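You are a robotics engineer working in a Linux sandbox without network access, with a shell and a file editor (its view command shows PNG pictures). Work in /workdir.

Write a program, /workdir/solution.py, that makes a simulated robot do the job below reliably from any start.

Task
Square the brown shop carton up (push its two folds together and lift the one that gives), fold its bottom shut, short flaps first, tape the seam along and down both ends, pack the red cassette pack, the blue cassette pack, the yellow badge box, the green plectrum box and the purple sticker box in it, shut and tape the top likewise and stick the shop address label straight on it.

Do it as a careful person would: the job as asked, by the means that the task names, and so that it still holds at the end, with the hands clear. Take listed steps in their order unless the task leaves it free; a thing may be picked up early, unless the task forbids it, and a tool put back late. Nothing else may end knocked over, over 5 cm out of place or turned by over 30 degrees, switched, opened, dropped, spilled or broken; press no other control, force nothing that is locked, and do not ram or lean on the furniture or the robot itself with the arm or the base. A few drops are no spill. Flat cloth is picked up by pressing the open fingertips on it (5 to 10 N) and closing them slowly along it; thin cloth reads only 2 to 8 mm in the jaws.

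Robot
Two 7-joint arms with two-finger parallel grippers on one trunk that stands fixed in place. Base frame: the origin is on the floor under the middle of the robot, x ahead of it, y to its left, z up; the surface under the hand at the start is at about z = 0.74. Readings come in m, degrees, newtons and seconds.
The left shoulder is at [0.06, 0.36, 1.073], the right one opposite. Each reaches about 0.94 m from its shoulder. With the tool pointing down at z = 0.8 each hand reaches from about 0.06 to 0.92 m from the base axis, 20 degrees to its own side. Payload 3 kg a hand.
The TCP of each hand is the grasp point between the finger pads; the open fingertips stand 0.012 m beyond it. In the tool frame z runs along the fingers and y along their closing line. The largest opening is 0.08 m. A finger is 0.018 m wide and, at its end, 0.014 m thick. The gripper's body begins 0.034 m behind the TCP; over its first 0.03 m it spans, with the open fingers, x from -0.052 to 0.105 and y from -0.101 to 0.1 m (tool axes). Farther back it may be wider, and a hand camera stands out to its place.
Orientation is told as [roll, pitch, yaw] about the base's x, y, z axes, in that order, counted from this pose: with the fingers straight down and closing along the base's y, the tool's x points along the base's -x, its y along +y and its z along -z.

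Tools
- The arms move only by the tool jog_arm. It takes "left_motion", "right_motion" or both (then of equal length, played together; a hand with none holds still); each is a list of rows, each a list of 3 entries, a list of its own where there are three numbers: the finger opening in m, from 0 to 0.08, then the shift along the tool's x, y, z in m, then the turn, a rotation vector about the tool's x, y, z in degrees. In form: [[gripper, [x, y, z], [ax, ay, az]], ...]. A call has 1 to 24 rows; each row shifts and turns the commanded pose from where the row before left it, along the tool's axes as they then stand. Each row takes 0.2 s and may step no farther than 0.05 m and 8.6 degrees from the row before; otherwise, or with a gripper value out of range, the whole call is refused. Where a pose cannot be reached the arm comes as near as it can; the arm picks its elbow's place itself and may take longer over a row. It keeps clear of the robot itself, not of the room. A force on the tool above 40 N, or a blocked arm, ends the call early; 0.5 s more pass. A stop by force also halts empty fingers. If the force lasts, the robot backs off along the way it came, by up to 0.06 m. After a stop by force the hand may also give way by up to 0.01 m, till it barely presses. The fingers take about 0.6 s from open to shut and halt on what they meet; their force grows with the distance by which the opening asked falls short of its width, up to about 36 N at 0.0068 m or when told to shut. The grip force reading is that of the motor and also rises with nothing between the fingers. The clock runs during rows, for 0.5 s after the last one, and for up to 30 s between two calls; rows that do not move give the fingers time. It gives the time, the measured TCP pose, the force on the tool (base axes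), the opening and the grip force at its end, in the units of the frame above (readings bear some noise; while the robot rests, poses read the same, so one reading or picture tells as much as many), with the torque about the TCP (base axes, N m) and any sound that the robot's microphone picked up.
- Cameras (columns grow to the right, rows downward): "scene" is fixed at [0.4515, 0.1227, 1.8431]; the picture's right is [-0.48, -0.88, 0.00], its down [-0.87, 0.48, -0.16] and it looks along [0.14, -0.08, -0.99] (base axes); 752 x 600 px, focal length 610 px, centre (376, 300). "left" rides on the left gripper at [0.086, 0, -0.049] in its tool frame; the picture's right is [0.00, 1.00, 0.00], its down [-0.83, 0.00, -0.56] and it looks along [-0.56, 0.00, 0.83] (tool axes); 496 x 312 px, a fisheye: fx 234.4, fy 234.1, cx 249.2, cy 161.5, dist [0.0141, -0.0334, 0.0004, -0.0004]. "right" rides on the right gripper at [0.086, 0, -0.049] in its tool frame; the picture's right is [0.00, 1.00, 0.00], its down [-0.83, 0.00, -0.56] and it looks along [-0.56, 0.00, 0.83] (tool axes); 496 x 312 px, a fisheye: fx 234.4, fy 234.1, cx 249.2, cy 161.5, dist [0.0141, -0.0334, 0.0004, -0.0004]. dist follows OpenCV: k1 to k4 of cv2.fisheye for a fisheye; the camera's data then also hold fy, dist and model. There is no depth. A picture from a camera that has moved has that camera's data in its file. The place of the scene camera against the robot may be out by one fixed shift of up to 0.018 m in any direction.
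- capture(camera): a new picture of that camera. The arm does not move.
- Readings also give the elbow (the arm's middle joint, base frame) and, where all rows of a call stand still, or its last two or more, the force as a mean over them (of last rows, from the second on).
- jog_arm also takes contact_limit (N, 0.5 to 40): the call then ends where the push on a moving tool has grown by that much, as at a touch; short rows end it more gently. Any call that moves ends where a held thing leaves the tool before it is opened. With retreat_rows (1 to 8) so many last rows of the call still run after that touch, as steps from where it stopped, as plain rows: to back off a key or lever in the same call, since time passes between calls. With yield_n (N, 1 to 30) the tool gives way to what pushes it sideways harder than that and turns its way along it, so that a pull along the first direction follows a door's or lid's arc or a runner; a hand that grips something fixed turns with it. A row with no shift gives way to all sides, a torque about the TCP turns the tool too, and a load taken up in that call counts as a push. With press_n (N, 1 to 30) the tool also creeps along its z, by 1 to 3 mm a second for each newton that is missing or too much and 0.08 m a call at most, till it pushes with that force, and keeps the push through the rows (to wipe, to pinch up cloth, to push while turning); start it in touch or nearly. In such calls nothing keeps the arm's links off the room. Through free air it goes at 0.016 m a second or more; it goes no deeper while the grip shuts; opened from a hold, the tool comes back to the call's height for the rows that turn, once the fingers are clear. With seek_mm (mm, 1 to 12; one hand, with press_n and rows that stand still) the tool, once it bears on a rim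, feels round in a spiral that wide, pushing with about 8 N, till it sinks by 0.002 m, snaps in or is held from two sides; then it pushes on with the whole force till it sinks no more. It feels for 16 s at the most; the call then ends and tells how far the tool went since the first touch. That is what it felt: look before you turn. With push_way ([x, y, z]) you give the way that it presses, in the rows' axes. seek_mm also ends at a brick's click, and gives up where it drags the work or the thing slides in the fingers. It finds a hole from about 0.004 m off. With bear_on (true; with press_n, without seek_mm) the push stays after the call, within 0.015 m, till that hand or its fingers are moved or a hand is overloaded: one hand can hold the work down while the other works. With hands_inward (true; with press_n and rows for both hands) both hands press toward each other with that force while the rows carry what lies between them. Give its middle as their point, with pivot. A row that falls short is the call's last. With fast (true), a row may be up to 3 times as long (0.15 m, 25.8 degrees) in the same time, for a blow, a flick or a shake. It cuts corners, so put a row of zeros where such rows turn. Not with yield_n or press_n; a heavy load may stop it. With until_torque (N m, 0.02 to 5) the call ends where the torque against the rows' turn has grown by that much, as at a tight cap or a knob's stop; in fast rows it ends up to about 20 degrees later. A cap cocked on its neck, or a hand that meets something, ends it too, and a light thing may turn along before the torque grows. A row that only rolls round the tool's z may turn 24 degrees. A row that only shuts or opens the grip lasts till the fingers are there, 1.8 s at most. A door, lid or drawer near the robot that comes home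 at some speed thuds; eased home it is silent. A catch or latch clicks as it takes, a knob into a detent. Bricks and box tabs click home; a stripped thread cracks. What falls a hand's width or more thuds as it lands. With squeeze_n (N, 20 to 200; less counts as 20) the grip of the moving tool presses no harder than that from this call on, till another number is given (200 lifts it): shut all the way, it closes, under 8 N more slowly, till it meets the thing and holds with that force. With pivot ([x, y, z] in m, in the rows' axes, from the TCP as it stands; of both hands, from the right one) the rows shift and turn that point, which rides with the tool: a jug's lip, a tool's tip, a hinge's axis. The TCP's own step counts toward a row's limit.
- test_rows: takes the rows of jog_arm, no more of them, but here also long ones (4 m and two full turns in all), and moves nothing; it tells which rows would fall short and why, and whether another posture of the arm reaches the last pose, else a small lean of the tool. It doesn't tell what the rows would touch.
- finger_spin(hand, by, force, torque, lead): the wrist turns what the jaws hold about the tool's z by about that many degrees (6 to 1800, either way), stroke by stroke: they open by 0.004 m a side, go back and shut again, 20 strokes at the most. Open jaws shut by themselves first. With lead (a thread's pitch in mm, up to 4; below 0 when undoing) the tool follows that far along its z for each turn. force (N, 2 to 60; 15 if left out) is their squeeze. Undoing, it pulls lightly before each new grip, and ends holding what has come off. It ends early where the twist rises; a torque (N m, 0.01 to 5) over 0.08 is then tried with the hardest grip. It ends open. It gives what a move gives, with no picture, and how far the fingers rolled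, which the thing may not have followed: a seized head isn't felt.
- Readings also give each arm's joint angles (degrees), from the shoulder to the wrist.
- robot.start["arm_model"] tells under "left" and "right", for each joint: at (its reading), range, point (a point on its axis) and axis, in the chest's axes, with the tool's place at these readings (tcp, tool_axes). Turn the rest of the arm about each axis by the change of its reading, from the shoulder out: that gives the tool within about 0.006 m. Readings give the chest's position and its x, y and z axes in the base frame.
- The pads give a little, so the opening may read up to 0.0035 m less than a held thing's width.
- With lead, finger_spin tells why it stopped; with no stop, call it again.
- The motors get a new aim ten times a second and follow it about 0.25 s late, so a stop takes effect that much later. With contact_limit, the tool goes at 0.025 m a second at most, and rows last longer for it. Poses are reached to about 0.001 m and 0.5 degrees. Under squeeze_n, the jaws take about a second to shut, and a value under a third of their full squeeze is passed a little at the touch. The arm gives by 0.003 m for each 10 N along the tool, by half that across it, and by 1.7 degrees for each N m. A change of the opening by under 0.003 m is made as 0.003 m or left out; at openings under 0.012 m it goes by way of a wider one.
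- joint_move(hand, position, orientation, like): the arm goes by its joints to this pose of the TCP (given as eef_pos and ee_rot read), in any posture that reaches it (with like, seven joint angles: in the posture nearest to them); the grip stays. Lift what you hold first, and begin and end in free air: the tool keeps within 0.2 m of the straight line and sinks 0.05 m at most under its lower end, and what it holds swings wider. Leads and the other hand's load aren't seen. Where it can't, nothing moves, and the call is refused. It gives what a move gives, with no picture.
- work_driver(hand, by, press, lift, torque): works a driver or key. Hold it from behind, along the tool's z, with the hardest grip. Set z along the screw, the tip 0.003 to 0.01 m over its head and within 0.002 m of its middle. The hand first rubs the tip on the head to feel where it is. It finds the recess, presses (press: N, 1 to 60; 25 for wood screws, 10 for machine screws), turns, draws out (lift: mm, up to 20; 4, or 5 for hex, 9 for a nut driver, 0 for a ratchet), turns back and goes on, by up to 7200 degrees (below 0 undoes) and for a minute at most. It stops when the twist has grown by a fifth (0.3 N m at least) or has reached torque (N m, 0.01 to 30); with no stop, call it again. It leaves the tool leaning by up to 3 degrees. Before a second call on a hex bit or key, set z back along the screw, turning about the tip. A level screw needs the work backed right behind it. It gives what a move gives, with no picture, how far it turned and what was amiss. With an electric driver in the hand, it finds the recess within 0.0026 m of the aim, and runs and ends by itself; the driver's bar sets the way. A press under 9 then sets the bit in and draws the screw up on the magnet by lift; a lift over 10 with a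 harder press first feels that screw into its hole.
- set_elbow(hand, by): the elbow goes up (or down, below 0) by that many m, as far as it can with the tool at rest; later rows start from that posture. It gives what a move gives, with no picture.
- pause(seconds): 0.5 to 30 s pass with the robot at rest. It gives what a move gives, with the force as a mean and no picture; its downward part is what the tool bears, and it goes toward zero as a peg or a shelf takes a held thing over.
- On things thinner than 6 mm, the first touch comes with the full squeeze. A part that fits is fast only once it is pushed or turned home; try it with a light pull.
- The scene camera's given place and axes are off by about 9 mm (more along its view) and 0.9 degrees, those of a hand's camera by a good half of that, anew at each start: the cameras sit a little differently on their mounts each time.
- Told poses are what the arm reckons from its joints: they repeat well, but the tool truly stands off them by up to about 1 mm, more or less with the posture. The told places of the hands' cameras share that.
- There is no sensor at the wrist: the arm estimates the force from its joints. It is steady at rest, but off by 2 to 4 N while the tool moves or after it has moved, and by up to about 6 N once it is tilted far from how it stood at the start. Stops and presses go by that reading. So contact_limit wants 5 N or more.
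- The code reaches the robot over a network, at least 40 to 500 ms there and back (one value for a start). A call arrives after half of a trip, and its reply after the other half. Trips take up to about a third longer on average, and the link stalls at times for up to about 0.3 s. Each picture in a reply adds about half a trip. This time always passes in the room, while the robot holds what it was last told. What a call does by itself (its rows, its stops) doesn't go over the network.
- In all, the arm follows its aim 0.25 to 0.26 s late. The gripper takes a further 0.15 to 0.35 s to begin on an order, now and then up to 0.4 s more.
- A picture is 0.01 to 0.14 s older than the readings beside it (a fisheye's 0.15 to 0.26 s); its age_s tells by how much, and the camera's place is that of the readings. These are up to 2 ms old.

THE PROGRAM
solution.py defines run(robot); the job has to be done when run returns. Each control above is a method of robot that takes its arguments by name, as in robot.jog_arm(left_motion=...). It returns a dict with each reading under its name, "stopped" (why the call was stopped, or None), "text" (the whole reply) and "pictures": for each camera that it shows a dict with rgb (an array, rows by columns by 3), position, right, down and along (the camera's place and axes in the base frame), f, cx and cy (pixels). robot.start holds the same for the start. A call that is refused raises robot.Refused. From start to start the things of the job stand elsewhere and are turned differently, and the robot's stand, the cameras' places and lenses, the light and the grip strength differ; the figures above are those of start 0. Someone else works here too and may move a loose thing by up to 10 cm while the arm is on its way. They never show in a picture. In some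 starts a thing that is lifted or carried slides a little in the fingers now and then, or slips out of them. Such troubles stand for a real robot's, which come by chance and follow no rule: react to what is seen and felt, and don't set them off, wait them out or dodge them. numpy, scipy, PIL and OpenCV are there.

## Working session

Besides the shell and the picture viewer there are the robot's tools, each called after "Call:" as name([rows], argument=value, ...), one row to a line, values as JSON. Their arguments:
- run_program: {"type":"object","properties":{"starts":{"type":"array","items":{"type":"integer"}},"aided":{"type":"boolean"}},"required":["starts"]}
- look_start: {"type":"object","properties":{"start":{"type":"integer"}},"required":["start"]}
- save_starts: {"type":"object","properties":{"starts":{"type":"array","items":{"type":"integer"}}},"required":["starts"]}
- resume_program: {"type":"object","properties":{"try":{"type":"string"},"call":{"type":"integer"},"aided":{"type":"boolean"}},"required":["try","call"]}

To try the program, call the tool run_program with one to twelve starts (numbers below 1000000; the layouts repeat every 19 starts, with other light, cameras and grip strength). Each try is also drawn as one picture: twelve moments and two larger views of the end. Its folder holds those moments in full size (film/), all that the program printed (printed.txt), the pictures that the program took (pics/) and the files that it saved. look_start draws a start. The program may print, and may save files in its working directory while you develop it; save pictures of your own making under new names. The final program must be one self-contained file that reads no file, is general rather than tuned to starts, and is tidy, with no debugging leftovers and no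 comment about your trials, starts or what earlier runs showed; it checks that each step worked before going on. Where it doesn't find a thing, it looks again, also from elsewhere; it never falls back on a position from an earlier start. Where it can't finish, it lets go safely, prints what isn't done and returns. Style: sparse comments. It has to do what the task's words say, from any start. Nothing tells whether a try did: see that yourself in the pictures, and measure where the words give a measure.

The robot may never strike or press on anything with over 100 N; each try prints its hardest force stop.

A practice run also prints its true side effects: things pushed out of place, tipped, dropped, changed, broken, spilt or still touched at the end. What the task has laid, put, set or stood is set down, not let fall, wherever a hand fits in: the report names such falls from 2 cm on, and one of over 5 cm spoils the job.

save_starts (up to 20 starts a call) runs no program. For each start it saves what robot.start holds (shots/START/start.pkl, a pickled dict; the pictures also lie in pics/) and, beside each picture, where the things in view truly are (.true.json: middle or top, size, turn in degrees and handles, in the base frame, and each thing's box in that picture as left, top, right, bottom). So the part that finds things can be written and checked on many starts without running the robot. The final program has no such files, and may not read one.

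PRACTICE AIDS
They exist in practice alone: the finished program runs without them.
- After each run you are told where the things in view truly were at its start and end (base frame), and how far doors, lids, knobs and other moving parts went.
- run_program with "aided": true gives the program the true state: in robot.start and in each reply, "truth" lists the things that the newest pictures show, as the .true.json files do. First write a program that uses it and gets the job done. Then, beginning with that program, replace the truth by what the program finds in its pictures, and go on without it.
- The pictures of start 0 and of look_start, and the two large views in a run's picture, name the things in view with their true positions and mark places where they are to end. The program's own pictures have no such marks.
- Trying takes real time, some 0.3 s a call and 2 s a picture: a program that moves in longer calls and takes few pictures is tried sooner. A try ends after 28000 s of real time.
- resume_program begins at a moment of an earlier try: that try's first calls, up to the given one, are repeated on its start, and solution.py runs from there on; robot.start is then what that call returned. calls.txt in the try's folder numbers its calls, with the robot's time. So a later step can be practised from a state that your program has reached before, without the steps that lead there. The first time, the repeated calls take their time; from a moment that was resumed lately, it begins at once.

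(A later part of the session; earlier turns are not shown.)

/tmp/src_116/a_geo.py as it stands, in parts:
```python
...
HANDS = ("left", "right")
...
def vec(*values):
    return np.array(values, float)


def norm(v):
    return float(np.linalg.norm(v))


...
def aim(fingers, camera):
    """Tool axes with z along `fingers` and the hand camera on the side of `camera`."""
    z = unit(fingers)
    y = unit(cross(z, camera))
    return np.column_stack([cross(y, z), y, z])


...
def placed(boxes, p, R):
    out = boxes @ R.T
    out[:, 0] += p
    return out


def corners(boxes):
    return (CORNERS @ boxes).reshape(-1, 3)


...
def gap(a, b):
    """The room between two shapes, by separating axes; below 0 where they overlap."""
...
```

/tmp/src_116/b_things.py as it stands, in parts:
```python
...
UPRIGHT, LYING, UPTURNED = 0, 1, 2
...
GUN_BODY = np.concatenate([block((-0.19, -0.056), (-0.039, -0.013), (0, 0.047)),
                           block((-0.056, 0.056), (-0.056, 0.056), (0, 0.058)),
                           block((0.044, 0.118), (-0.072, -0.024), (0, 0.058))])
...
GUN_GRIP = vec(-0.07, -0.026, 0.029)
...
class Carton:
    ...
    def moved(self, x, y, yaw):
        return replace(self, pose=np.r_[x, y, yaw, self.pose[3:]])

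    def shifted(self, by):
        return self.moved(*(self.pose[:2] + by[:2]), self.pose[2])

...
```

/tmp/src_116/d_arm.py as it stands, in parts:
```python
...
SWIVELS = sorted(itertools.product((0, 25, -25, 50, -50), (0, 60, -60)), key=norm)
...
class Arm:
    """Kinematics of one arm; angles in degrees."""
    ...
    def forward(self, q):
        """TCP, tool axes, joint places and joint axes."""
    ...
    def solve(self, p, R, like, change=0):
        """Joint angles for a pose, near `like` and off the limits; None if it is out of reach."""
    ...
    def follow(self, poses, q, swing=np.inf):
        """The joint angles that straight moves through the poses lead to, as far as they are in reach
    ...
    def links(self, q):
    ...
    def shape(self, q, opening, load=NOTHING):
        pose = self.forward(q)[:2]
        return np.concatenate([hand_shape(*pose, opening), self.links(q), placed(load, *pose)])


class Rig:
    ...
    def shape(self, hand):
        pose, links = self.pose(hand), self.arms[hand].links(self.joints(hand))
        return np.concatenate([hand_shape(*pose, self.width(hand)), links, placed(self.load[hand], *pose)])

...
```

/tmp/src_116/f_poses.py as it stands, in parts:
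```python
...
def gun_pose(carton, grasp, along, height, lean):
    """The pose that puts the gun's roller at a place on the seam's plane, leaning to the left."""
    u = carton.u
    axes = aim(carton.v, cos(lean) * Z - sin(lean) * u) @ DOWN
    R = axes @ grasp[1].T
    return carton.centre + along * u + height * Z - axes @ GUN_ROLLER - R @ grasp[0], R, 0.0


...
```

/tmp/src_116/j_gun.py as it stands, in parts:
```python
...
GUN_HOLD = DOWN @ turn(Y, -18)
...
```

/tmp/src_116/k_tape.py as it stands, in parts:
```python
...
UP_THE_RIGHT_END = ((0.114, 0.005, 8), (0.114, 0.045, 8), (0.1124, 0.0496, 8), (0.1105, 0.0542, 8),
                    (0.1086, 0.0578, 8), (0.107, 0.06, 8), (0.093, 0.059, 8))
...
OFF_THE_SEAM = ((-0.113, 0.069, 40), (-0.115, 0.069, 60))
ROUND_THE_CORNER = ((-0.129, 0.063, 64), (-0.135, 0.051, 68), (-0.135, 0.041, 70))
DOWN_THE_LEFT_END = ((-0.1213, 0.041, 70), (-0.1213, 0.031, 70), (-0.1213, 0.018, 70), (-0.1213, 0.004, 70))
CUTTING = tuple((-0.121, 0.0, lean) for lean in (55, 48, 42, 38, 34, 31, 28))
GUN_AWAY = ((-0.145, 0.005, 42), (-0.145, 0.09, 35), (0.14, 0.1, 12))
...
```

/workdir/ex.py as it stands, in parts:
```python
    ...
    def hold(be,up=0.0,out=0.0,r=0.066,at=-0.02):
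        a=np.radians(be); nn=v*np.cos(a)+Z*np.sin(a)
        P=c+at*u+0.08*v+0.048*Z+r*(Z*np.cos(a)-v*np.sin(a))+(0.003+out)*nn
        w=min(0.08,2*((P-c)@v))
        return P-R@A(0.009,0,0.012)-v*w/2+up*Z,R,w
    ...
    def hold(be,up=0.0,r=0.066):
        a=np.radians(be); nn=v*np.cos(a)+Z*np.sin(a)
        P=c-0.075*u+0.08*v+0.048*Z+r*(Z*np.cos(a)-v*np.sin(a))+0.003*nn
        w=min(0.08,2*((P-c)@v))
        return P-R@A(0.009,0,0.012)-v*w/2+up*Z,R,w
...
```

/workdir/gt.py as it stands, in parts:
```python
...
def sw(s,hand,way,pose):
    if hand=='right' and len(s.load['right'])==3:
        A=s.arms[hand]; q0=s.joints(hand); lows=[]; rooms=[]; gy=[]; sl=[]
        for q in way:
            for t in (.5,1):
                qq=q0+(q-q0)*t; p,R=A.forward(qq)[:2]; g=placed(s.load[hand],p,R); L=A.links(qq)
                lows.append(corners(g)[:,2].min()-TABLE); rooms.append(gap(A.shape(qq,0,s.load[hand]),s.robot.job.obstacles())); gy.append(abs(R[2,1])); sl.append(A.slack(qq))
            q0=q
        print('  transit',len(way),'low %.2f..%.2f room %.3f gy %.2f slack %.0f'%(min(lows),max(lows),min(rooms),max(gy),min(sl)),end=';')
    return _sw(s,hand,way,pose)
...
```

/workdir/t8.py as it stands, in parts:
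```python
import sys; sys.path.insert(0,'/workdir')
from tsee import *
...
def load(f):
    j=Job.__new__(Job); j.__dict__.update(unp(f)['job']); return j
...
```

```bash
cd /workdir && cat > t17.py <<'E'
import sys; sys.path.insert(0,'/workdir')
from t8 import *
import k_tape as K
j=load('runs/115_start13/s5.pkl'); rig=j.rig; A=rig.arms
st=pickle.load(open('shots/5/start.pkl','rb')); A={h:Arm(st,h) for h in HANDS}
grasp=-GUN_HOLD.T@GUN_GRIP,GUN_HOLD.T
for place,roll in (((.47,-.062,-90.4),UPTURNED),((.49,-.06,-90),UPTURNED),((.45,-.1,-90),UPTURNED),((.53,-.04,-90),UPTURNED)):
    c=replace(j.carton,roll=roll).moved(*place); u,v,centre=c.u,c.v,c.centre
    pts=[*K.UP_THE_RIGHT_END[::5],*K.ALONG_THE_SEAM,K.OFF_THE_SEAM[-1],K.ROUND_THE_CORNER[-1],K.DOWN_THE_LEFT_END[-1],K.CUTTING[3],K.CUTTING[-1],K.GUN_AWAY[0]]
    way=[gun_pose(c.shifted(.07*v),grasp,.19,.02,8)]+[gun_pose(c,grasp,*p) for p in pts]
    upright=aim(-Z,-u); aside=centre-0.36*u+0.36*Z+0.1*v,upright; hold=centre+0.06*u+0.055*Z,upright; above=hold[0]+0.29*Z+0.07*v,aim(0.2*u-Z,-u)
    Ls=[]
    for e,w in SWIVELS:
        q=A['left'].solve(*aside,'down',vec(e,0,-e,0,w,0,-w))
        if q is None: continue
        p=A['left'].follow([above,hold],q,13)
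        if len(p)==3: Ls.append((e,w,p,min(map(A['left'].slack,p))))
    print(place,'left',[(e,w,round(s)) for e,w,p,s in Ls if w==0])
    for e,w in SWIVELS:
        q=A['right'].solve(*way[0][:2],'gun',vec(e,0,-e,0,w,0,-w))
        if q is None: continue
        p=A['right'].follow(way[1:],q,13)
        if len(p)<len(way): continue
        sl=min(map(A['right'].slack,p))
        if sl<0: continue
        o=[]
        for el,wl,pl,s in Ls:
            if s>4: o.append((min(gap(A['left'].links(pl[-1]),A['right'].shape(x,.02)) for x in p[-6:]),el,wl,[round(1e3*gap(A['left'].links(pl[-1]),A['right'].shape(x,.02))) for x in p[-6:]],pl[-1].round()))
        print('  R',e,w,'slack %.0f'%sl,p[-4].round(),*max(o,key=lambda t:t[0])[1:])
E
python3 t17.py
```

```text
(0.47, -0.062, -90.4) left [(0, 0, 35), (25, 0, 35), (-25, 0, 35), (50, 0, 34), (-50, 0, 34)]
  R 0 0 slack 13 [  50.   45.   27.   93. -101.   97. -118.] -50 0 [17, 26, 28, 14, 6, 13] [  4.  36.  51. 106. -34.  54. -19.]
  R 25 0 slack 11 [  66.   42.    6.   92.  -90.   87. -117.] -50 0 [22, 32, 50, 17, 6, 20] [  4.  36.  51. 106. -34.  54. -19.]
  R -25 0 slack 15 [  37.   52.   45.   93. -113.  107. -120.] -50 0 [8, 8, 8, 9, 6, 4] [  4.  36.  51. 106. -34.  54. -19.]
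  R 50 0 slack 10 [  79.   42.  -11.   92.  -81.   80. -117.] -50 0 [21, 32, 57, 19, 6, 25] [  4.  36.  51. 106. -34.  54. -19.]
  R -50 0 slack 12 [ -68.  -59.  124.   95.  -48.   56. -127.] -50 0 [19, 33, 53, 28, 4, 44] [  4.  36.  51. 106. -34.  54. -19.]
  R 0 60 slack 12 [  54.   44.   22.   92.  -98.   94. -117.] -50 0 [19, 31, 34, 15, 6, 15] [  4.  36.  51. 106. -34.  54. -19.]
  R 0 -60 slack 15 [  35.   54.   48.   93. -116.  109. -121.] -50 0 [6, 5, 4, 8, 6, 2] [  4.  36.  51. 106. -34.  54. -19.]
  R 25 60 slack 11 [  71.   42.   -1.   92.  -87.   84. -117.] -50 0 [22, 32, 57, 18, 6, 22] [  4.  36.  51. 106. -34.  54. -19.]
  R 25 -60 slack 13 [  45.   47.   34.   93. -105.  100. -118.] -50 0 [14, 20, 21, 12, 6, 10] [  4.  36.  51. 106. -34.  54. -19.]
  R -25 60 slack 14 [  41.   50.   40.   93. -109.  104. -119.] -50 0 [11, 14, 14, 11, 6, 7] [  4.  36.  51. 106. -34.  54. -19.]
  R 50 60 slack 10 [  86.   43.  -19.   93.  -77.   76. -118.] -50 0 [21, 32, 58, 20, 6, 28] [  4.  36.  51. 106. -34.  54. -19.]
  R 50 -60 slack 12 [  54.   44.   22.   92.  -98.   94. -117.] -50 0 [19, 31, 34, 15, 6, 15] [  4.  36.  51. 106. -34.  54. -19.]
(0.49, -0.06, -90) left [(0, 0, 30), (25, 0, 30), (-25, 0, 30), (50, 0, 30), (-50, 0, 30)]
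  R 0 0 slack 16 [  51.   46.   24.   91. -101.   94. -119.] -50 60 [19, 33, 37, 15, 4, 16] [  2.  40.  54. 103. -38.  57. -19.]
  R 25 0 slack 15 [  67.   43.    3.   91.  -90.   84. -118.] -50 60 [25, 39, 57, 17, 4, 21] [  2.  40.  54. 103. -38.  57. -19.]
  R -25 0 slack 14 [  37.   52.   43.   91. -114.  104. -121.] -50 60 [13, 17, 18, 12, 4, 9] [  2.  40.  54. 103. -38.  57. -19.]
  R 50 0 slack 14 [  81.   44.  -15.   91.  -80.   76. -118.] -50 60 [26, 39, 65, 18, 4, 25] [  2.  40.  54. 103. -38.  57. -19.]
  R -50 0 slack 11 [ -71.  -59.  125.   93.  -50.   55. -127.] -50 60 [23, 40, 62, 22, 4, 40] [  2.  40.  54. 103. -38.  57. -19.]
  R 0 60 slack 16 [  54.   45.   19.   91.  -98.   92. -118.] -50 60 [21, 37, 41, 15, 4, 17] [  2.  40.  54. 103. -38.  57. -19.]
  R 0 -60 slack 14 [  37.   53.   44.   92. -114.  105. -121.] -50 60 [12, 17, 17, 12, 4, 9] [  2.  40.  54. 103. -38.  57. -19.]
  R 25 60 slack 15 [  72.   43.   -4.   91.  -86.   81. -118.] -50 60 [27, 39, 63, 17, 4, 22] [  2.  40.  54. 103. -38.  57. -19.]
  R 25 -60 slack 17 [  47.   47.   29.   91. -104.   96. -119.] -50 60 [18, 29, 32, 14, 4, 14] [  2.  40.  54. 103. -38.  57. -19.]
  R -25 60 slack 15 [  40.   50.   39.   91. -110.  102. -120.] -50 60 [14, 21, 23, 13, 4, 11] [  2.  40.  54. 103. -38.  57. -19.]
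  R 50 60 slack 13 [  87.   45.  -23.   91.  -75.   72. -119.] -50 60 [26, 39, 65, 19, 3, 27] [  2.  40.  54. 103. -38.  57. -19.]
  R 50 -60 slack 16 [  56.   44.   17.   91.  -97.   91. -118.] -50 60 [21, 39, 44, 16, 4, 18] [  2.  40.  54. 103. -38.  57. -19.]
(0.45, -0.1, -90) left [(0, 0, 31), (25, 0, 31), (-25, 0, 30), (50, 0, 30), (-50, 0, 30)]
  R 0 0 slack 7 [  45.   40.   32.  104. -101.   99. -113.] -25 60 [19, 20, 20, 17, 6, 15] [ 13.  36.  46. 102. -31.  55. -18.]
  R 25 0 slack 6 [  62.   36.   11.  103.  -92.   89. -113.] -25 60 [25, 36, 42, 20, 6, 21] [ 13.  36.  46. 102. -31.  55. -18.]
  R 50 0 slack 4 [  76.   35.   -5.  103.  -85.   82. -113.] -25 60 [29, 36, 58, 21, 6, 25] [ 13.  36.  46. 102. -31.  55. -18.]
  R 0 60 slack 7 [  52.   38.   23.  103.  -97.   94. -113.] -25 60 [22, 28, 30, 18, 6, 18] [ 13.  36.  46. 102. -31.  55. -18.]
  R 0 -60 slack 6 [ -63.  -52.  124.  105.  -55.   56. -121.] -50 0 [31, 32, 57, 27, 4, 44] [  9.  40.  51. 102. -36.  57. -15.]
  R 25 60 slack 5 [  70.   35.    1.  103.  -88.   85. -113.] -25 60 [28, 36, 51, 20, 6, 23] [ 13.  36.  46. 102. -31.  55. -18.]
  R 25 -60 slack 8 [  37.   44.   43.  104. -107.  105. -115.] -25 60 [13, 9, 7, 15, 6, 10] [ 13.  36.  46. 102. -31.  55. -18.]
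  R -25 60 slack 8 [  37.   44.   42.  104. -107.  104. -115.] -25 60 [14, 10, 8, 15, 6, 10] [ 13.  36.  46. 102. -31.  55. -18.]
  R 50 60 slack 3 [  85.   36.  -16.  103.  -80.   78. -113.] -25 60 [32, 36, 65, 22, 6, 27] [ 13.  36.  46. 102. -31.  55. -18.]
  R 50 -60 slack 7 [  46.   40.   31.  103. -101.   98. -113.] -25 60 [19, 20, 20, 17, 6, 15] [ 13.  36.  46. 102. -31.  55. -18.]
  R -50 60 slack 7 [ -67.  -49.  128.  105.  -59.   59. -119.] -25 60 [33, 35, 64, 26, 5, 40] [ 13.  36.  46. 102. -31.  55. -18.]
(0.53, -0.04, -90) left [(0, 0, 23), (25, 0, 23), (-25, 0, 22), (50, 0, 22), (-50, 0, 22)]
  R 0 0 slack 20 [  53.   50.   19.   81. -101.   90. -123.] -50 60 [5, 30, 37, 1, -8, 3] [  1.  41.  52. 100. -37.  58. -23.]
  R 25 0 slack 21 [  69.   49.   -4.   81.  -87.   80. -122.] -50 60 [12, 45, 56, 3, -10, 9] [  1.  41.  52. 100. -37.  58. -23.]
  R -25 0 slack 18 [  41.   56.   38.   82. -114.   99. -125.] -50 60 [0, 17, 22, -1, -6, -2] [  1.  41.  52. 100. -37.  58. -23.]
  R 50 0 slack 22 [  82.   51.  -22.   81.  -76.   71. -123.] -50 60 [18, 55, 73, 5, -11, 14] [  1.  41.  52. 100. -37.  58. -23.]
  R -50 0 slack 15 [ -80.  -61.  130.   83.  -52.   57. -129.] -50 60 [30, 57, 81, 13, -12, 29] [  1.  41.  52. 100. -37.  58. -23.]
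  R 0 60 slack 20 [  55.   50.   16.   81.  -99.   89. -122.] -50 60 [6, 31, 39, 1, -9, 3] [  1.  41.  52. 100. -37.  58. -23.]
  R 0 -60 slack 18 [  42.   55.   36.   82. -113.   98. -125.] -50 60 [1, 19, 24, -1, -6, -2] [  1.  41.  52. 100. -37.  58. -23.]
  R 25 60 slack 22 [  72.   49.   -8.   81.  -84.   77. -122.] -50 60 [13, 49, 60, 4, -10, 10] [  1.  41.  52. 100. -37.  58. -23.]
  R 25 -60 slack 20 [  53.   50.   19.   81. -101.   90. -123.] -50 60 [5, 30, 37, 1, -8, 3] [  1.  41.  52. 100. -37.  58. -23.]
  R -25 60 slack 18 [  42.   55.   36.   82. -113.   98. -125.] -50 60 [1, 19, 24, -1, -6, -2] [  1.  41.  52. 100. -37.  58. -23.]
  R -25 -60 slack 15 [ -80.  -62.  129.   83.  -51.   56. -129.] -50 60 [30, 57, 78, 13, -10, 30] [  1.  41.  52. 100. -37.  58. -23.]
  R 50 60 slack 21 [  86.   52.  -29.   81.  -71.   68. -124.] -50 60 [20, 55, 80, 6, -12, 17] [  1.  41.  52. 100. -37.  58. -23.]
  R 50 -60 slack 21 [  63.   49.    5.   81.  -93.   83. -122.] -50 60 [9, 39, 48, 2, -9, 6] [  1.  41.  52. 100. -37.  58. -23.]
```

```bash
cd /workdir && cat > t17.py <<'E'
import sys; sys.path.insert(0,'/workdir')
from t8 import *
import k_tape as K
j=load('runs/115_start13/s5.pkl'); rig=j.rig
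st=pickle.load(open('shots/5/start.pkl','rb')); A={h:Arm(st,h) for h in HANDS}
grasp=-GUN_HOLD.T@GUN_GRIP,GUN_HOLD.T
load_=placed(GUN_BODY,*grasp)
res={}
for place,roll in (((.47,-.062,-90.4),UPTURNED),((.45,-.1,-90),UPTURNED),((.53,-.04,-90),UPTURNED),((.51,-.1,-90),UPTURNED),((.49,-.06,-90),UPRIGHT)):
    c=replace(j.carton,roll=roll,sealed=roll==UPRIGHT).moved(*place); u,v,centre=c.u,c.v,c.centre
    pts=[*K.UP_THE_RIGHT_END[::5],*K.ALONG_THE_SEAM,K.OFF_THE_SEAM[-1],K.ROUND_THE_CORNER[-1],K.DOWN_THE_LEFT_END[-1],K.CUTTING[3],K.CUTTING[-1],K.GUN_AWAY[0]]
    way=[gun_pose(c.shifted(.07*v),grasp,.19,.02,8)]+[gun_pose(c,grasp,*p) for p in pts]
    Rs=[]
    for e in (0,-25,25):
        q=A['right'].solve(*way[0][:2],'gun',vec(e,0,-e,0,0,0,0))
        p=A['right'].follow(way[1:],q,13) if q is not None else []
        Rs.append(np.concatenate([A['right'].shape(x,.02,load_) for x in p[-6:]]) if len(p)==len(way) else None)
    for lv in (0,.2,.35):
      for lu in (0,.2,-.2):
        upright=aim(-Z,-u); R=aim(-Z-lv*v-lu*u,-u); aside=centre-0.36*u+0.36*Z+0.1*v,upright; hold=centre+0.06*u+0.055*Z,R; above=hold[0]+0.29*Z+0.07*v,aim(0.2*u-Z,-u)
        Ls=[]
        for e,w in ((0,0),(-25,0),(-50,0),(-50,60),(25,0),(-25,60)):
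            q=A['left'].solve(*aside,'down',vec(e,0,-e,0,w,0,-w))
            if q is None: continue
            p=A['left'].follow([above,hold],q,13)
            if len(p)==3 and min(map(A['left'].slack,p))>4: Ls.append((A['left'].shape(p[-1],.02),min(map(A['left'].slack,p))))
        res.setdefault((lv,lu),[]).append(' '.join('%3.0f'%(1e3*max(gap(l,r) for l,s in Ls)) if r is not None and Ls else '  -' for r in Rs)+' s%2.0f'%(Ls[0][1] if Ls else -1))
for k,r in res.items(): print(k,' | '.join(r))
E
python3 t17.py
```

```text
(0, 0)   2   2   2 s35 |   2   -   2 s31 |  -8  -6 -10 s23 |  -3  -2  -5 s10 |   2   2   2 s43
(0, 0.2)  10   2  10 s35 |  19   -  20 s31 |  -8  -8  -9 s23 | -10  -9 -10 s10 |  17   9  19 s43
(0, -0.2) -31 -31 -31 s35 | -30   - -30 s31 | -34 -34 -34 s23 | -34 -34 -34 s10 | -28 -28 -28 s43
(0.2, 0)   0   0   0 s35 |   0   -   0 s31 |   0   0   0 s23 |   0   0   0 s10 |   0   0   0 s43
(0.2, 0.2)   7   4   4 s35 |  13   -  13 s31 | -12  -6 -17 s23 | -33 -28 -34 s10 |  19  20  18 s43
(0.2, -0.2) -17 -17 -17 s35 | -16   - -16 s31 | -21 -21 -21 s23 | -22 -23 -22 s10 | -14 -14 -14 s43
(0.35, 0)  -0  -0  -0 s35 |  -0   -  -0 s31 |  -2  -2  -4 s23 | -14 -14 -15 s10 |  -0  -0  -0 s43
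(0.35, 0.2)  -4  -2  -4 s35 |  -1   -  -1 s31 | -31 -24 -34 s23 | -55 -51 -58 s10 |   9  17   9 s42
(0.35, -0.2) -14 -14 -14 s35 | -17   - -15 s31 | -17 -17 -17 s23 | -25 -25 -19 s10 | -14 -14 -14 s43
```

```bash
cd /workdir && cat > t17.py <<'E'
import sys; sys.path.insert(0,'/workdir')
from t8 import *
import k_tape as K
j=load('runs/115_start13/s5.pkl'); rig=j.rig
st=pickle.load(open('shots/5/start.pkl','rb')); A={h:Arm(st,h) for h in HANDS}
grasp=-GUN_HOLD.T@GUN_GRIP,GUN_HOLD.T
load_=placed(GUN_BODY,*grasp); NN=N+['gun']*9
res={}
names='off corner down cut38 cut28 away'.split()
def worst(l,rs,k=2):
    o={}
    for n,r in zip(names,rs):
        for a in range(len(l)):
            for b in range(len(r)):
                if norm(corners(l[[a]]).mean(0)-corners(r[[b]]).mean(0))<.45:
                    g=gap(l[[a]],r[[b]]); key=NN[a]+'-'+NN[b]
                    if g<o.get(key,(9,))[0]: o[key]=g,n
    return ' '.join(f'{a}@{n}:{g*1e3:.0f}' for a,(g,n) in sorted(o.items(),key=lambda t:t[1][0])[:k])
for place,roll in (((.47,-.062,-90.4),UPTURNED),((.51,-.1,-90),UPTURNED)):
    c=replace(j.carton,roll=roll,sealed=roll==UPRIGHT).moved(*place); u,v,centre=c.u,c.v,c.centre
    pts=[*K.UP_THE_RIGHT_END[::5],*K.ALONG_THE_SEAM,K.OFF_THE_SEAM[-1],K.ROUND_THE_CORNER[-1],K.DOWN_THE_LEFT_END[-1],K.CUTTING[3],K.CUTTING[-1],K.GUN_AWAY[0]]
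    way=[gun_pose(c.shifted(.07*v),grasp,.19,.02,8)]+[gun_pose(c,grasp,*p) for p in pts]
    for e in (0,-25):
        q=A['right'].solve(*way[0][:2],'gun',vec(e,0,-e,0,0,0,0))
        p=A['right'].follow(way[1:],q,13)
        rs=[A['right'].shape(x,.02,load_) for x in p[-6:]]
        print(place,e,p[-4].round(),A['right'].forward(p[-4])[2][[3,5]].round(2).tolist())
        for lv,lu,al in ((0,0,.06),(0,0,.09),(0,.15,.06),(0,.15,.09),(.2,.1,.06),(-.2,0,.06)):
            upright=aim(-Z,-u); R=aim(-Z-lv*v-lu*u,-u); aside=centre-0.36*u+0.36*Z+0.1*v,upright; hold=centre+al*u+0.055*Z,R; above=hold[0]+0.29*Z+0.07*v,aim(0.2*u-Z,-u)
            Ls=[]
            for e,w in ((0,0),(-25,0),(-50,0),(-50,60),(25,0),(-25,60),(-75,0)):
                q=A['left'].solve(*aside,'down',vec(e,0,-e,0,w,0,-w))
                if q is None: continue
                p=A['left'].follow([above,hold],q,13)
                if len(p)==3 and min(map(A['left'].slack,p))>4: Ls.append((gap(A['left'].links(p[-1]),np.concatenate(rs)),e,w,p[-1]))
            g,e,w,q=max(Ls,key=lambda t:t[0]); print('   ',lv,lu,al,e,w,q.round(),worst(A['left'].shape(q,.07),rs,4))
E
python3 t17.py
```

```text
(0.47, -0.062, -90.4) 0 [  50.   45.   27.   93. -101.   97. -118.] [[0.21, -0.12, 1.24], [0.26, 0.21, 1.05]]
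    0 0 0.06 -50 0 [  4.  36.  51. 106. -34.  54. -19.] cam-gun@cut28:2 fore-slab@cut28:6 fore-fore@cut28:8 upper-link7@off:22
    0 0 0.09 -75 0 [  8.  40.  51. 100. -37.  58. -17.] upper-link7@off:10 fore-fore@cut28:11 fore-slab@cut28:19 plate-slab@cut28:28
    0 0.15 0.06 -75 0 [  9.  39.  50. 100. -38.  66. -17.] upper-link7@off:12 fore-fore@cut28:12 cam-gun@cut28:17 fore-slab@cut28:26
    0 0.15 0.09 -50 0 [ 14.  42.  48.  93. -38.  69. -16.] upper-link7@off:1 fore-fore@cut28:9 elbow-fore@off:15 elbow-wrist@off:20
    0.2 0.1 0.06 -25 0 [ 15.  38.  41.  96. -20.  68. -30.] cam-gun@cut28:10 upper-link7@off:14 fore-fore@away:15 elbow-fore@off:23
    -0.2 0 0.06 -75 0 [  6.  32.  49. 111. -46.  48. -10.] fore-fore@cut28:-5 fore-slab@cut28:-4 cam-gun@cut28:0 plate-slab@cut28:17
(0.47, -0.062, -90.4) -25 [  37.   52.   45.   93. -113.  107. -120.] [[0.25, -0.14, 1.22], [0.26, 0.21, 1.04]]
    0 0 0.06 -75 0 [  4.  37.  52. 106. -35.  55. -19.] cam-gun@cut28:2 fore-slab@cut28:6 fore-fore@away:6 upper-link7@off:20
    0 0 0.09 -75 0 [  8.  40.  51. 100. -37.  58. -17.] fore-fore@away:6 upper-link7@off:9 fore-slab@cut28:19 plate-slab@cut28:28
    0 0.15 0.06 -75 0 [  9.  39.  50. 100. -38.  66. -17.] fore-fore@away:5 upper-link7@off:11 cam-gun@cut28:17 fore-slab@cut28:26
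    0 0.15 0.09 -50 0 [ 14.  42.  48.  93. -38.  69. -16.] fore-fore@away:0 upper-link7@off:1 elbow-wrist@off:20 elbow-fore@off:20
    0.2 0.1 0.06 -25 60 [ 11.  40.  45.  95. -23.  69. -28.] cam-gun@cut28:10 fore-fore@away:10 upper-link7@off:10 fore-slab@cut28:26
    -0.2 0 0.06 -75 0 [  6.  32.  49. 111. -46.  48. -10.] fore-fore@down:-13 fore-slab@cut28:-4 link7-elbow@down:-2 cam-gun@cut28:0
(0.51, -0.1, -90) 0 [  48.   41.   22.   98. -101.   91. -116.] [[0.21, -0.14, 1.26], [0.3, 0.17, 1.05]]
    0 0 0.06 -50 60 [  9.  46.  51.  91. -40.  62. -19.] fore-slab@cut28:-3 fore-fore@cut28:-3 cam-gun@cut28:2 fore-cam@cut28:17Traceback (most recent call last):
  File "/workdir/t17.py", line 36, in <module>
    g,e,w,q=max(Ls,key=lambda t:t[0]); print('   ',lv,lu,al,e,w,q.round(),worst(A['left'].shape(q,.07),rs,4))
            ~~~^^^^^^^^^^^^^^^^^^^^^^
ValueError: max() iterable argument is empty
```

```bash
cd /workdir && cat src/e_world.py
```

```text
from d_arm import *
# ---------------------------------------------------------------- finding the things

# Where the hands look over the table from: x, y, pitch.
LOOKOUTS = {
    "left": [(0.47, 0.2, 20), (0.6, 0.24, 5), (0.58, 0.36, 20), (0.62, 0.04, 15), (0.4, 0.3, 25)],
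    "right": [(0.47, -0.28, 20), (0.6, -0.24, 5), (0.58, -0.5, 20), (0.62, -0.12, 15), (0.4, -0.45, 25)],
}
GRID = np.dstack([*np.meshgrid(np.arange(0.15, 1.0, 0.01), np.arange(-0.75, 0.65, 0.01)), np.full((140, 85), TABLE)])


class World:
    """What the robot knows of the table, and the looks that keep it up to date."""

    def __init__(self, robot):
        self.rig = Rig(robot)
        self.edge = 0.2
        self.carton = self.gun = self.label = self.carried = None
        self.items = {}
        self.bare = np.zeros(GRID.shape[:2], bool)

    def view(self, hand):
        return View(*self.rig.picture(hand), self.edge)

    def take(self, hand, name, load):
        self.carried, self.rig.load[hand] = name, load

    def leave(self, hand):
        self.take(hand, None, NOTHING)

    def fixtures(self):
        shapes = [block((self.edge, 1.2), (-1, 1), (0, TABLE)), block((-1, 1.5), (self.rig.wall, 1), (0, 2))]
        if self.label:
            shapes.append(replace(self.label, shape=np.concatenate([FEEDER, LABEL])).boxes())
        return np.concatenate(shapes)

    def obstacles(self, *without):
        things = {"carton": self.carton, "gun": self.gun, **self.items}
        standing = [t.body if name == "gun" else t.boxes()
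                    for name, t in things.items() if t and name not in (*without, self.carried)]
        return np.concatenate([self.fixtures(), *standing])

    def travel(self, hand, pose, like, **options):
        self.rig.travel(hand, pose, like, self.obstacles(), **options)

    def bring_both(self, poses, like):
        """Takes the hands to the first of some pairs of poses, in postures that suit the rest."""
        rig, ways = self.rig, {h: [pose[h] for pose in poses] for h in HANDS}
        room = {h: gap(hand_shape(*ways[h][0]), rig.shape(OTHER[h])) for h in HANDS}
        first = max(HANDS, key=room.get)
        second = OTHER[first]
        if room[first] < 0.02:
            self.home(second)
        beside = np.concatenate([hand_shape(*pose[:2], 0) for pose in ways[second]])
        self.travel(first, ways[first][0], like, then=ways[first][1:], beside=beside)
        self.travel(second, ways[second][0], like, then=ways[second][1:], beside=rig.sweep(first, ways[first]))

    def home(self, *hands):
        for hand in hands:
            if norm(self.rig.told[hand][0] - HOME[hand][0]) > 0.01:
                self.travel(hand, HOME[hand], "down")

    def find_flat_carton(self, views):
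        sheet, match = find([block((-0.19, 0.19), (-0.129, 0.129), (0, 0.009))], "card", views, range(-170, 0, 20))
        if match > 0.7:
            return flat_carton(*sheet.pose[:2], wrap(sheet.pose[2] + 90, 180) - 90)

    def find_gun(self, views):
        def has_roll(gun):
            ring = gun.foot + np.array([0.047 * heading(a) for a in range(0, 360, 10)])[None] + 0.053 * Z
            return max(v.sample(v.mask("card"), v.project(ring)).mean() for v in views) > 0.5

        gun, match = find([GUN_RED], "gun", views, range(-180, 180, 5), has_roll)
        return Gun(gun.shape, gun.pose) if match > 0.5 else None

    def find_fallen_gun(self, views):
        """The gun on its edge or upside down: placed by its handle, told by the colours around that."""
        def likeness(gun):
            shares = []
            for colour, marks in gun_marks().items():
                points, outs = gun.part(marks).transpose(1, 0, 2)
                right, seen = 0, 0
                for view in views:
                    sight, pixels = view.origin - points, view.project(points)[None]
                    facing = (sight * outs).sum(1) > 0.3 * np.linalg.norm(sight, axis=1)
                    right += view.sample(view.mask(colour), pixels)[0] @ facing
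                    seen += view.sample(view.clear, pixels)[0] @ facing
                shares.append(right / seen if seen > 3 else 0.5)
            return np.mean(shares)

        guns = []
        for fall, first in itertools.product(GUN_FALLS, (0, 120, 240)):
            handle, match = find([fallen(GUN_HANDLE, fall)], "gun", views, range(first, first + 120, 10))
            guns += [Gun(handle.shape, handle.pose, fall)] if match > 0.4 else []
        gun = max(guns, key=likeness, default=None)
        return gun if gun and likeness(gun) > 0.51 else None

    def find_item(self, colour, views):
        a, b, c = ITEMS[colour][1]
        gun = self.gun.boxes() if self.gun and colour == "red" else []
        shapes = [brick(size) for size in ((a, b, c), (a, c, b), (max(b, c), min(b, c), a))]
        item, match = find(shapes, colour, views, range(0, 180, 22), lambda t: gap(t.boxes(), gun) > 0)
        return item if match > 0.5 else None

    def find_label(self, views):
        def dark_share(label):
            rim = [(x, y, 0.075) for x in np.linspace(-0.02, 0.075, 8) for y in (-0.05, 0.05)]
            rim += [(0.072, y, 0.075) for y in np.linspace(-0.05, 0.05, 16)]
            points = (label.foot + np.array(rim) @ turn(Z, label.pose[2]).T)[None]
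            dark, seen = np.sum([[v.sample(m, v.project(points)).sum() for m in (v.mask("black"), v.clear)] for v in views], 0)
            return dark / max(seen, 16)

        def fed(label):
            cover = Cover(views, label.boxes(), "black", 0.1)
            ways = label, replace(label, pose=label.pose + (0, 0, 180))
            return max(ways, key=lambda way: cover.score(replace(way, shape=FEEDER).boxes()))

        label, match = find([LABEL], "white", views, range(-90, 90, 22), lambda t: dark_share(fed(t)) > 0.35)
        return fed(label) if match > 0.4 else None

    def fit_carton(self, views, guesses, slack):
        """The best of some guesses at the carton, fitted to the views; `slack` is for corners and flaps."""
        def fit(guess, reach):
            cover = Cover(views, guess.boxes(), "card", reach)
            pose, _ = cover.climb(guess.boxes, guess.pose, np.r_[reach, reach, 300 * reach, slack[0], np.zeros(8)])
            sigma = np.r_[0.01, 0.01, 4, slack]
            pose = cover.scan(guess.boxes, pose, 4 + np.flatnonzero(slack[1:] > 20), range(-90, 91, 15))
            pose, _ = cover.climb(guess.boxes, pose, np.where(np.arange(12) < 3, sigma, sigma * (sigma > 4)), rounds=3)
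            pose, _ = snap(guess.boxes, pose, np.where(sigma > 20, pose, np.r_[pose[:3], guess.pose[3:]]), sigma, views, "card")
            return cover.match(guess.boxes(pose)), replace(guess, pose=pose)

        for reach in (0.03, 0.12):
            match, carton = max((fit(guess, reach) for guess in guesses), key=lambda result: result[0])
            if match > 0.85:
                break
        if match < 0.7:
            raise Setback("the carton does not look as it should")
        self.carton = carton
        return match

    def lookout(self, hand, index):
        x, y, pitch = LOOKOUTS[hand][index]
        return vec(x, y, 1.1), tool(0, pitch, 0), 0.08

    def search(self, finder, hands=HANDS):
        """Looks from one lookout after another until the finder finds its thing."""
        for index, hand in itertools.product(range(len(LOOKOUTS["left"])), hands):
            self.home(OTHER[hand])
            self.travel(hand, self.lookout(hand, index), "down")
            thing = finder([self.view(hand)])
            if thing:
                return thing
        raise Setback("a thing is nowhere in view")

    def over_flat_carton(self):
        """Pictures from above both folds, with the hands turned camera outward."""
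        middle = at_height(self.carton.centre, 1.05)
        middle[1] = np.clip(middle[1], -0.3, 0.1)
        self.rig.go(dwell=1, **{h: (middle - 0.15 * SIDE[h] * Y, tool(0, 0, 90 * SIDE[h]), 0.06) for h in HANDS})
        return [self.rig.picture(h) for h in HANDS]

    def survey(self):
        """Finds everything, and how the hand cameras really sit on their mounts."""
        rig, pictures = self.rig, []
        for index in (0, 1):
            rig.go(dwell=1, **{h: self.lookout(h, index) for h in HANDS})
            pictures += [rig.picture(h) for h in HANDS]
        self.edge = table_edge([View(*p, 0.4) for p in pictures[:2]])
        views = [View(*p, self.edge) for p in pictures]
        rig.wall = wall_line(views[0])
        self.carton = self.find_flat_carton(views) or self.search(self.find_flat_carton)
        pictures += self.over_flat_carton()
        self.calibrate(pictures)
        views = [View(*p, self.edge) for p in pictures]
        self.gun = self.find_gun(views) or self.search(self.find_gun, HANDS[::-1])
        self.label = self.find_label(views) or self.search(self.find_label)
        for colour in ITEMS:
            self.items[colour] = self.find_item(colour, views) or self.search(lambda v: self.find_item(colour, v))
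        self.note_bare(views)

    def calibrate(self, pictures):
        """Fits the mounts to the flat carton, which may have been moved since the earlier pictures."""
        views = [View(*p, self.edge) for p in pictures]
        self.carton = self.find_flat_carton(views[-2:]) or self.carton
        shape = self.carton.boxes()
        agreeing = [v for v in views if Cover([v], shape, "card", 0.03).match(shape) > 0.8]
        if len(agreeing) < 4:
            raise Setback("the views of the carton do not agree")
        calibrate([(self.carton, "card", agreeing)], list(self.rig.lenses.values()))

    def note_bare(self, views):
        for view in views:
            plain = view.mask("table") & ~view.mask("white") & ~view.mask("black")
            plain = cv2.erode(plain.astype(np.uint8), np.ones((3, 3)))
            self.bare |= view.sample(plain, view.project(GRID)) > 0.9
        self.bare &= (GRID[..., 0] > self.edge) & (GRID[..., 1] < self.rig.wall - 0.12)
```

```bash
cd /workdir && cat src/j_gun.py src/l_label.py
```

```text
from i_flaps import *
# ---------------------------------------------------------------- handling the tape gun

# The hand leans toward the handle's end, so that its camera backs the handle.
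GUN_HOLD = DOWN @ turn(Y, -18)
HANDLE_WIDTH = 0.022


def handle_pose(gun, up=0.0):
    axes = turn(Z, gun.pose[2])
    return gun.foot + axes @ GUN_GRIP + up * Z, axes @ GUN_HOLD


def hanging_pose(gun, side, angle, pitch=0.0):
    """The hand at the handle's end, raised by `angle` about the gun's nose."""
    ahead = heading(gun.pose[2])
    end = gun.part(vec(-0.172, -0.026, 0.026 if gun.fall else 0.029)[None, None])[0, 0]
    return end + 0.29 * ((1 - cos(angle)) * ahead + sin(angle) * Z), turn(cross(ahead, Z), pitch) @ aim(-Z, side * ahead)


class GunHandler(Packer):
    """Takes the tape gun up and lays it back, and rights it if it has fallen."""

    def __init__(self, robot):
        super().__init__(robot)
        self.gun_grasp = self.gun_home = self.gun_rest = None

    def check_gun(self):
        if abs(self.rig.width("right") - HANDLE_WIDTH) > 0.005:
            raise Setback("the tape gun is not in the fingers")

    def take_gun(self, lift=0.05):
        rig = self.rig
        for _ in range(5):
            if self.gun.fall:
                self.locate_gun()
            gun = self.gun
            above = handle_pose(gun, 0.17)[0] - 0.03 * heading(gun.pose[2]), turn(Z, gun.pose[2]) @ DOWN, 0.08
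            self.travel("right", above, "down", then=[handle_pose(gun)])
            rig.pause(0.5)
            seen = self.find_gun([self.view("right")])
            if not seen:
                self.locate_gun()
                continue
            self.gun = seen
            if norm(wrap(seen.pose - gun.pose) / (0.015, 0.015, 10)) < 1:
                break
        else:
            raise Setback("the tape gun is not where it was seen")
        rig.move("right", (*handle_pose(self.gun, 0.05), 0.045), step=0.02, dwell=2)
        if rig.move("right", handle_pose(self.gun), step=0.01, contact_limit=12):
            raise Setback("the fingers met something above the tape gun's handle")
        rig.move("right", (*handle_pose(self.gun), 0.0), dwell=9, squeeze_n=FULL_GRIP)
        self.gun_grasp = -GUN_HOLD.T @ GUN_GRIP, GUN_HOLD.T
        self.take("right", "gun", placed(GUN_BODY, *self.gun_grasp))
        self.check_gun()
        self.gun_home, self.gun_rest = self.gun_home or self.gun, self.gun_rest or self.gun
        rig.shift("right", 0.015 * Z, step=0.005, dwell=2)
        self.check_gun()
        rig.move("right", handle_pose(self.gun, lift), step=0.012)
        self.check_gun()

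    def return_gun(self):
        self.travel("right", handle_pose(self.gun_rest, 0.05), "down", then=[handle_pose(self.gun_rest)])
        self.lay_gun()

    def move_gun_aside(self):
        """Sets the gun down farther to the right for the time being, if it lies where the hands will work."""
        def aside(by):
            return replace(self.gun, pose=self.gun.pose - (0, by, 0))

        if gap(self.gun.body, self.keep_free) < 0.01:
            self.take_gun(0.02)
            others = self.obstacles()[2:]
            self.gun_rest = max(map(aside, np.arange(0.04, 0.25, 0.02)),
                                key=lambda gun: min(gap(gun.body, self.keep_free), gap(gun.body, others), 0.04))
            self.rig.move("right", handle_pose(self.gun_rest, 0.02), step=0.015)
            self.lay_gun()

    def lay_gun(self):
        rig, self.gun = self.rig, self.gun_rest
        self.check_gun()
        rig.move("right", handle_pose(self.gun, 0.02), step=0.01)
        rig.move("right", handle_pose(self.gun, -0.003), step=0.005, contact_limit=10)
        self.release_gun()

    def release_gun(self):
        self.rig.fingers("right", 0.045)
        self.gun_grasp = None
        self.leave("right")
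        self.rig.move("right", backed(self.rig.told["right"], 0.03), step=0.01)
        self.rig.shift("right", 0.09 * Z, step=0.02)

    def put_gun_away(self):
        """After a setback: returns the gun, or looks for it if it has left the fingers."""
        try:
            self.check_gun()
        except Setback:
            self.gun_grasp = None
            self.leave("right")
            self.rig.fingers("right", 0.06)
            self.gun = self.search(self.find_any_gun, HANDS[::-1])
            return
        self.home("left")
        self.return_gun()

    def stow_gun(self):
        """Brings the gun back to its place if it has come to lie elsewhere."""
        if self.gun.fall or norm(wrap(self.gun.pose - self.gun_rest.pose) / (0.02, 0.02, 12)) > 1:
            self.take_gun()
            self.return_gun()

    def find_any_gun(self, views):
        return self.find_gun(views) or self.find_fallen_gun(views)

    def locate_gun(self):
        """Finds the gun, and rights it until it lies on its plate."""
        for _ in range(4):
            self.gun = self.search(self.find_any_gun, HANDS[::-1])
            if self.gun.fall:
                self.inspect_gun()
            if not self.gun.fall:
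                return
            if self.gun.fall[0] == 180:
                self.turn_gun_over()
            else:
                self.tip_gun()
        raise Setback("the tape gun does not come to lie on its plate")

    def within_reach(self, point):
        """The nearest place over which the right hand can stand high up."""
        out = at_height(point - self.rig.arms["right"].points[1], 0)
        return point - unit(out) * max(0, norm(out) - 0.62)

    def inspect_gun(self):
        """Looks at the gun from both sides."""
        views, R = [], turn(Z, wrap(self.gun.pose[2], 180))
        for side in (-1, 1):
            place = self.within_reach(at_height(self.gun.body[1, 0], 1.07) + R @ vec(-0.1, 0.12 * side, 0))
            self.travel("right", (place, R @ DOWN, 0.08), "down")
            self.rig.pause(0.5)
            views.append(self.view("right"))
        self.gun = next(filter(None, map(self.find_any_gun, (views, views[:1], views[1:]))), self.gun)

    def tip_gun(self):
        """Pushes the top of the upright roll toward the plate's side."""
        ahead = heading(self.gun.pose[2])
        way = np.sign(self.gun.fall[0]) * cross(Z, ahead)
        top = self.gun.body[1, 0] + 0.045 * Z - 0.012 * ahead
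        poses = [(top + out * way + up * Z, aim(-Z, -ahead), 0.0) for out, up in ((-0.06, 0.12), (-0.06, 0), (0.03, 0), (0.03, 0.14))]
        self.travel("right", poses[0], "down", then=poses[1:])
        if self.rig.move("right", poses[1], step=0.01, contact_limit=10):
            raise Setback("the fingers met something beside the tape gun")
        self.rig.move("right", poses[2], step=0.005, contact_limit=15)
        self.rig.move("right", poses[3], step=0.02)

    def turn_gun_over(self):
        """Lets the gun swing down between the fingers from its handle's end, and lays it on its other side."""
        rig, gun, home = self.rig, self.gun, self.gun_rest or self.gun

        def ways(side, yaw):
            flat = Gun(GUN_RED, np.r_[(self.within_reach(home.foot) - 0.1 * heading(yaw))[:2], yaw])
            grip, top = hanging_pose(gun, side, 0), lifted(hanging_pose(flat, -side, 80), 0.03)
            laying = [hanging_pose(flat, -side, angle, 0.4 * angle) for angle in range(80, -1, -8)]
            return [lifted(grip, 0.1), grip, lifted(grip, 0.08), (top[0], grip[1])], [top, *laying, lifted(laying[-1], 0.12)]

        def ease(option):
            return min(rig.arms["right"].posture(way, "down", self.obstacles())[1] for way in option)

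        (above, grip, *rising), (top, *laying, _) = max(itertools.starmap(ways, itertools.product((1, -1), (0, 25, 50))), key=ease)
        self.travel("right", (*above, 0.045), "down", then=[grip, *rising])
        if rig.move("right", grip, step=0.01, contact_limit=12):
            raise Setback("the fingers met something above the tape gun's handle")
        rig.fingers("right", 0.0, squeeze_n=SOFT_GRIP)
        try:
            self.check_gun()
            rig.move("right", rising, step=0.01, dwell=3, swivel=True)
            self.check_gun()
            self.take("right", "gun", block((-0.06, 0.06), (-0.08, 0.08), (0, 0.29)))
            self.travel("right", top, "down", then=[*laying, lifted(laying[-1], 0.12)])
            rig.move("right", lifted(laying[0], 0.03), deg=3, dwell=3, swivel=True)
            rig.move("right", laying, step=0.01, dwell=2, swivel=True)
        finally:
            self.release_gun()
from k_tape import *
# ---------------------------------------------------------------- labelling

# The TCP's way back from and above the place of the label's free end, as the hanging label is laid down.
LAYING = ((0.061, 0.095), (0.061, 0.086), (0.07, 0.072), (0.082, 0.055), (0.092, 0.04), (0.098, 0.027))


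@dataclass
class LabelGrasp:
    """Which hand takes the label, on which side its camera is, and the arm's posture."""
    hand: str
    side: int
    joints: np.ndarray = None

    def axes(self, ahead, dip):
        return aim(cos(dip) * ahead - sin(dip) * Z, self.side * cross(Z, ahead))

    def taking(self, label):
        """Poses before the label, around its edge, and with it lifted off the feeder."""
        ahead = heading(label.pose[2])
        R = self.axes(ahead, 38)
        at = backed((label.foot + 0.075 * Z - 0.041 * ahead, R), 0.012)
        return [backed(at, 0.09), at, (at[0] + 0.18 * Z - 0.05 * ahead, R)]

    def laying(self, carton, back, up):
        ahead = -SIDE[self.hand] * carton.u
        return label_place(carton) + (0.057 - back) * ahead + up * Z, self.axes(ahead, 45)

    def pressing(self, carton, along, up):
        """The other hand's shut fingers over the label."""
        ahead = -SIDE[self.hand] * carton.u
        return tip_at(label_place(carton) + along * ahead + up * Z, aim(-Z - 0.7 * ahead, ahead), -Z)


def label_place(carton):
    return carton.centre + LID * Z + 0.038 * carton.v


def push_pose(carton, off, up=0.0):
    """The left hand's open fingers against the left wall of the shut carton."""
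    return carton.centre - (WALL + 0.009 + off) * carton.u + (0.03 + up) * Z, aim(-Z, -carton.u), 0.07


class Labeller(Taper):
    """Takes the label from its feeder and sticks it on the far top flap."""

    def __init__(self, robot):
        super().__init__(robot)
        self.label_grasp = None
        self.label_laid = False

    def label_grasps(self, carton):
        """Grasps with which one arm gets from the feeder to the carton in a straight move, and their ease."""
        obstacles = np.concatenate([self.obstacles("carton"), carton.boxes()])
        for hand, side in itertools.product(HANDS, (-1, 1)):
            arm, grasp = self.rig.arms[hand], LabelGrasp(hand, side)
            taking = grasp.taking(self.label)
            if min(gap(hand_shape(*pose, 0.03)[:4], obstacles[2:]) for pose in taking) < 0.008:
                continue
            way = taking + [grasp.laying(carton, *at) for at in ((0.061, 0.19), LAYING[0], LAYING[-1], (0.2, 0.15))]
            for like in np.random.default_rng(0).uniform(0.6 * arm.low, 0.6 * arm.high, (30, 7)) * (0.7, 1, 0.7, 1.3, 1.2, 1, 1.5):
                q = arm.solve(*way[0], like)
                path = arm.follow(way[1:], q, 13) if q is not None else []
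                if len(path) == len(way):
                    ease = min(min(1, arm.slack(q) / 12, gap(arm.links(q), obstacles) / 0.05) for q in path)
                    yield ease, replace(grasp, joints=path[0])

    def plan_label(self):
        """How far the carton has to be pushed out of the hand's way, and the grasp."""
        options = []
        for by in (0.0, 0.04, 0.08, 0.12, 0.16, 0.2):
            carton = self.carton.shifted(by * self.carton.u)
            if by and gap(carton.boxes(), self.obstacles("carton")[2:]) < 0.015:
                break
            options += [(ease - by, by, grasp) for ease, grasp in self.label_grasps(carton) if ease > 0.2]
            if any(worth > 0.9 - by for worth, _, _ in options):
                break
        if not options:
            raise Setback("no hand gets at the label")
        return max(options, key=lambda option: option[0])[1:]

    def push_carton(self, by):
        rig, carton = self.rig, self.carton
        after = carton.shifted(by * carton.u)
        self.home("right")
        self.travel("left", push_pose(carton, 0.015, 0.12), "down", then=[push_pose(carton, 0.015), push_pose(after, 0)])
        rig.move("left", push_pose(carton, 0.015), step=0.015)
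        rig.move("left", push_pose(after, 0), step=0.006, dwell=1)
        self.carton = after
        rig.move("left", [push_pose(after, 0.015), push_pose(after, 0.03, 0.12)], step=0.015)
        self.see_carton()

    def face_label(self):
        """Brings a hand before the label and makes sure of where that is."""
        for sure in (False, True, True, True, True):
            by, grasp = self.plan_label()
            if by:
                self.push_carton(by + 0.005)
                continue
            way, label = grasp.taking(self.label), self.label
            self.home(OTHER[grasp.hand])
            self.travel(grasp.hand, (*way[0], 0.04), grasp.joints, then=way[1:])
            self.rig.pause(0.5)
            seen = self.find_label([self.view(grasp.hand)])
            self.label = seen or (label if sure else self.search(self.find_label))
            self.label.pose[2] = label.pose[2] + wrap(self.label.pose[2] - label.pose[2], 180)
            if (seen or sure) and norm(wrap(self.label.pose - label.pose) / (0.01, 0.01, 8)) < 1:
                return grasp
        raise Setback("the label is not where it was seen")

    def take_label(self):
        rig, grasp = self.rig, self.face_label()
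        hand, (_, at, lift) = grasp.hand, grasp.taking(self.label)
        rig.move(hand, (*backed(at, 0.04), 0.03), step=0.015, dwell=2)
        rig.move(hand, at, step=0.008, dwell=2)
        self.label_grasp = grasp
        rig.move(hand, (*lifted(at, 0.011), 0.0), step=0.002, dwell=4, squeeze_n=SOFT_GRIP)
        rig.move(hand, lifted(at, 0.06), step=0.004)
        rig.move(hand, [lifted(at, 0.1), lift], step=0.008, dwell=3)
        view, shape = self.view(hand), self.label.boxes()
        good, _, seen = Cover([view], shape, "white", 0.02).counts(shape)
        if good > 0.5 * seen:
            self.label_grasp = None
            raise Setback("the label has stayed on its feeder")

    def lay_label(self):
        """Lets the free end touch down, lays the label back from it and presses it on with the other hand."""
        rig, grasp = self.rig, self.label_grasp
        hand, helper = grasp.hand, OTHER[grasp.hand]
        over = grasp.laying(self.carton, 0.061, 0.19)
        rig.move(hand, over, step=0.015, deg=4)
        self.travel(helper, grasp.pressing(self.carton, 0.14, 0.12), "down",
                    then=[grasp.pressing(self.carton, along, 0) for along in (0.035, -0.045)],
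                    beside=rig.sweep(hand, [over, grasp.laying(self.carton, *LAYING[-1])]))
        rig.pause(0.5)
        self.fit_carton([self.view(helper)], [self.carton], np.zeros(9))
        carton = self.carton
        ahead = -SIDE[hand] * carton.u
        way = [grasp.laying(carton, *at) for at in LAYING]
        rig.move(hand, way[0], step=0.012, dwell=3)
        rig.move(hand, way[1], step=0.004, dwell=2)
        rig.move(hand, way[2:], step=0.004, dwell=1)
        rig.move(helper, [grasp.pressing(carton, 0.06, 0.05), grasp.pressing(carton, 0.035, 0.008)], step=0.015)
        rig.move(helper, grasp.pressing(carton, 0.035, -0.002), step=0.003, dwell=2)
        p, R = way[-1]
        rig.fingers(hand, 0.008)
        self.label_grasp, self.label_laid = None, True
        rig.move(hand, [(p - 0.015 * ahead + 0.006 * Z, R), (p - 0.05 * ahead + 0.03 * Z, R)], step=0.004)
        rig.move(hand, (p - 0.12 * ahead + 0.13 * Z, R), step=0.02)
        for along in (0.01, -0.02, -0.045):
            rig.move(helper, [grasp.pressing(carton, at, 0.012) for at in (along + 0.025, along)], step=0.006)
            rig.move(helper, grasp.pressing(carton, along, -0.002), step=0.003, dwell=2)
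        rig.move(helper, [grasp.pressing(carton, -0.045, 0.02), grasp.pressing(carton, 0.1, 0.12)], step=0.015)
        self.home(hand)

    def check_label(self):
        views, carton = self.see_carton(), self.carton
        shape = placed(LABEL, (LID + 0.05 - 0.075) * Z, np.eye(3))
        label, match = find([shape], "white", views, [carton.pose[2] + turned for turned in (0, 30, 60, 90, 120, 150)],
                            lambda thing: norm((thing.foot - carton.centre)[:2]) < 0.1)
        if match < 0.4:
            raise Setback("the label is not seen on the carton")
        if abs(wrap(label.pose[2] - carton.pose[2], 180)) > 8:
            raise Setback("the label is askew")

    def stick_label(self):
        if not self.label_laid:
            if not self.label_grasp:
                self.take_label()
            self.lay_label()
        self.check_label()
```

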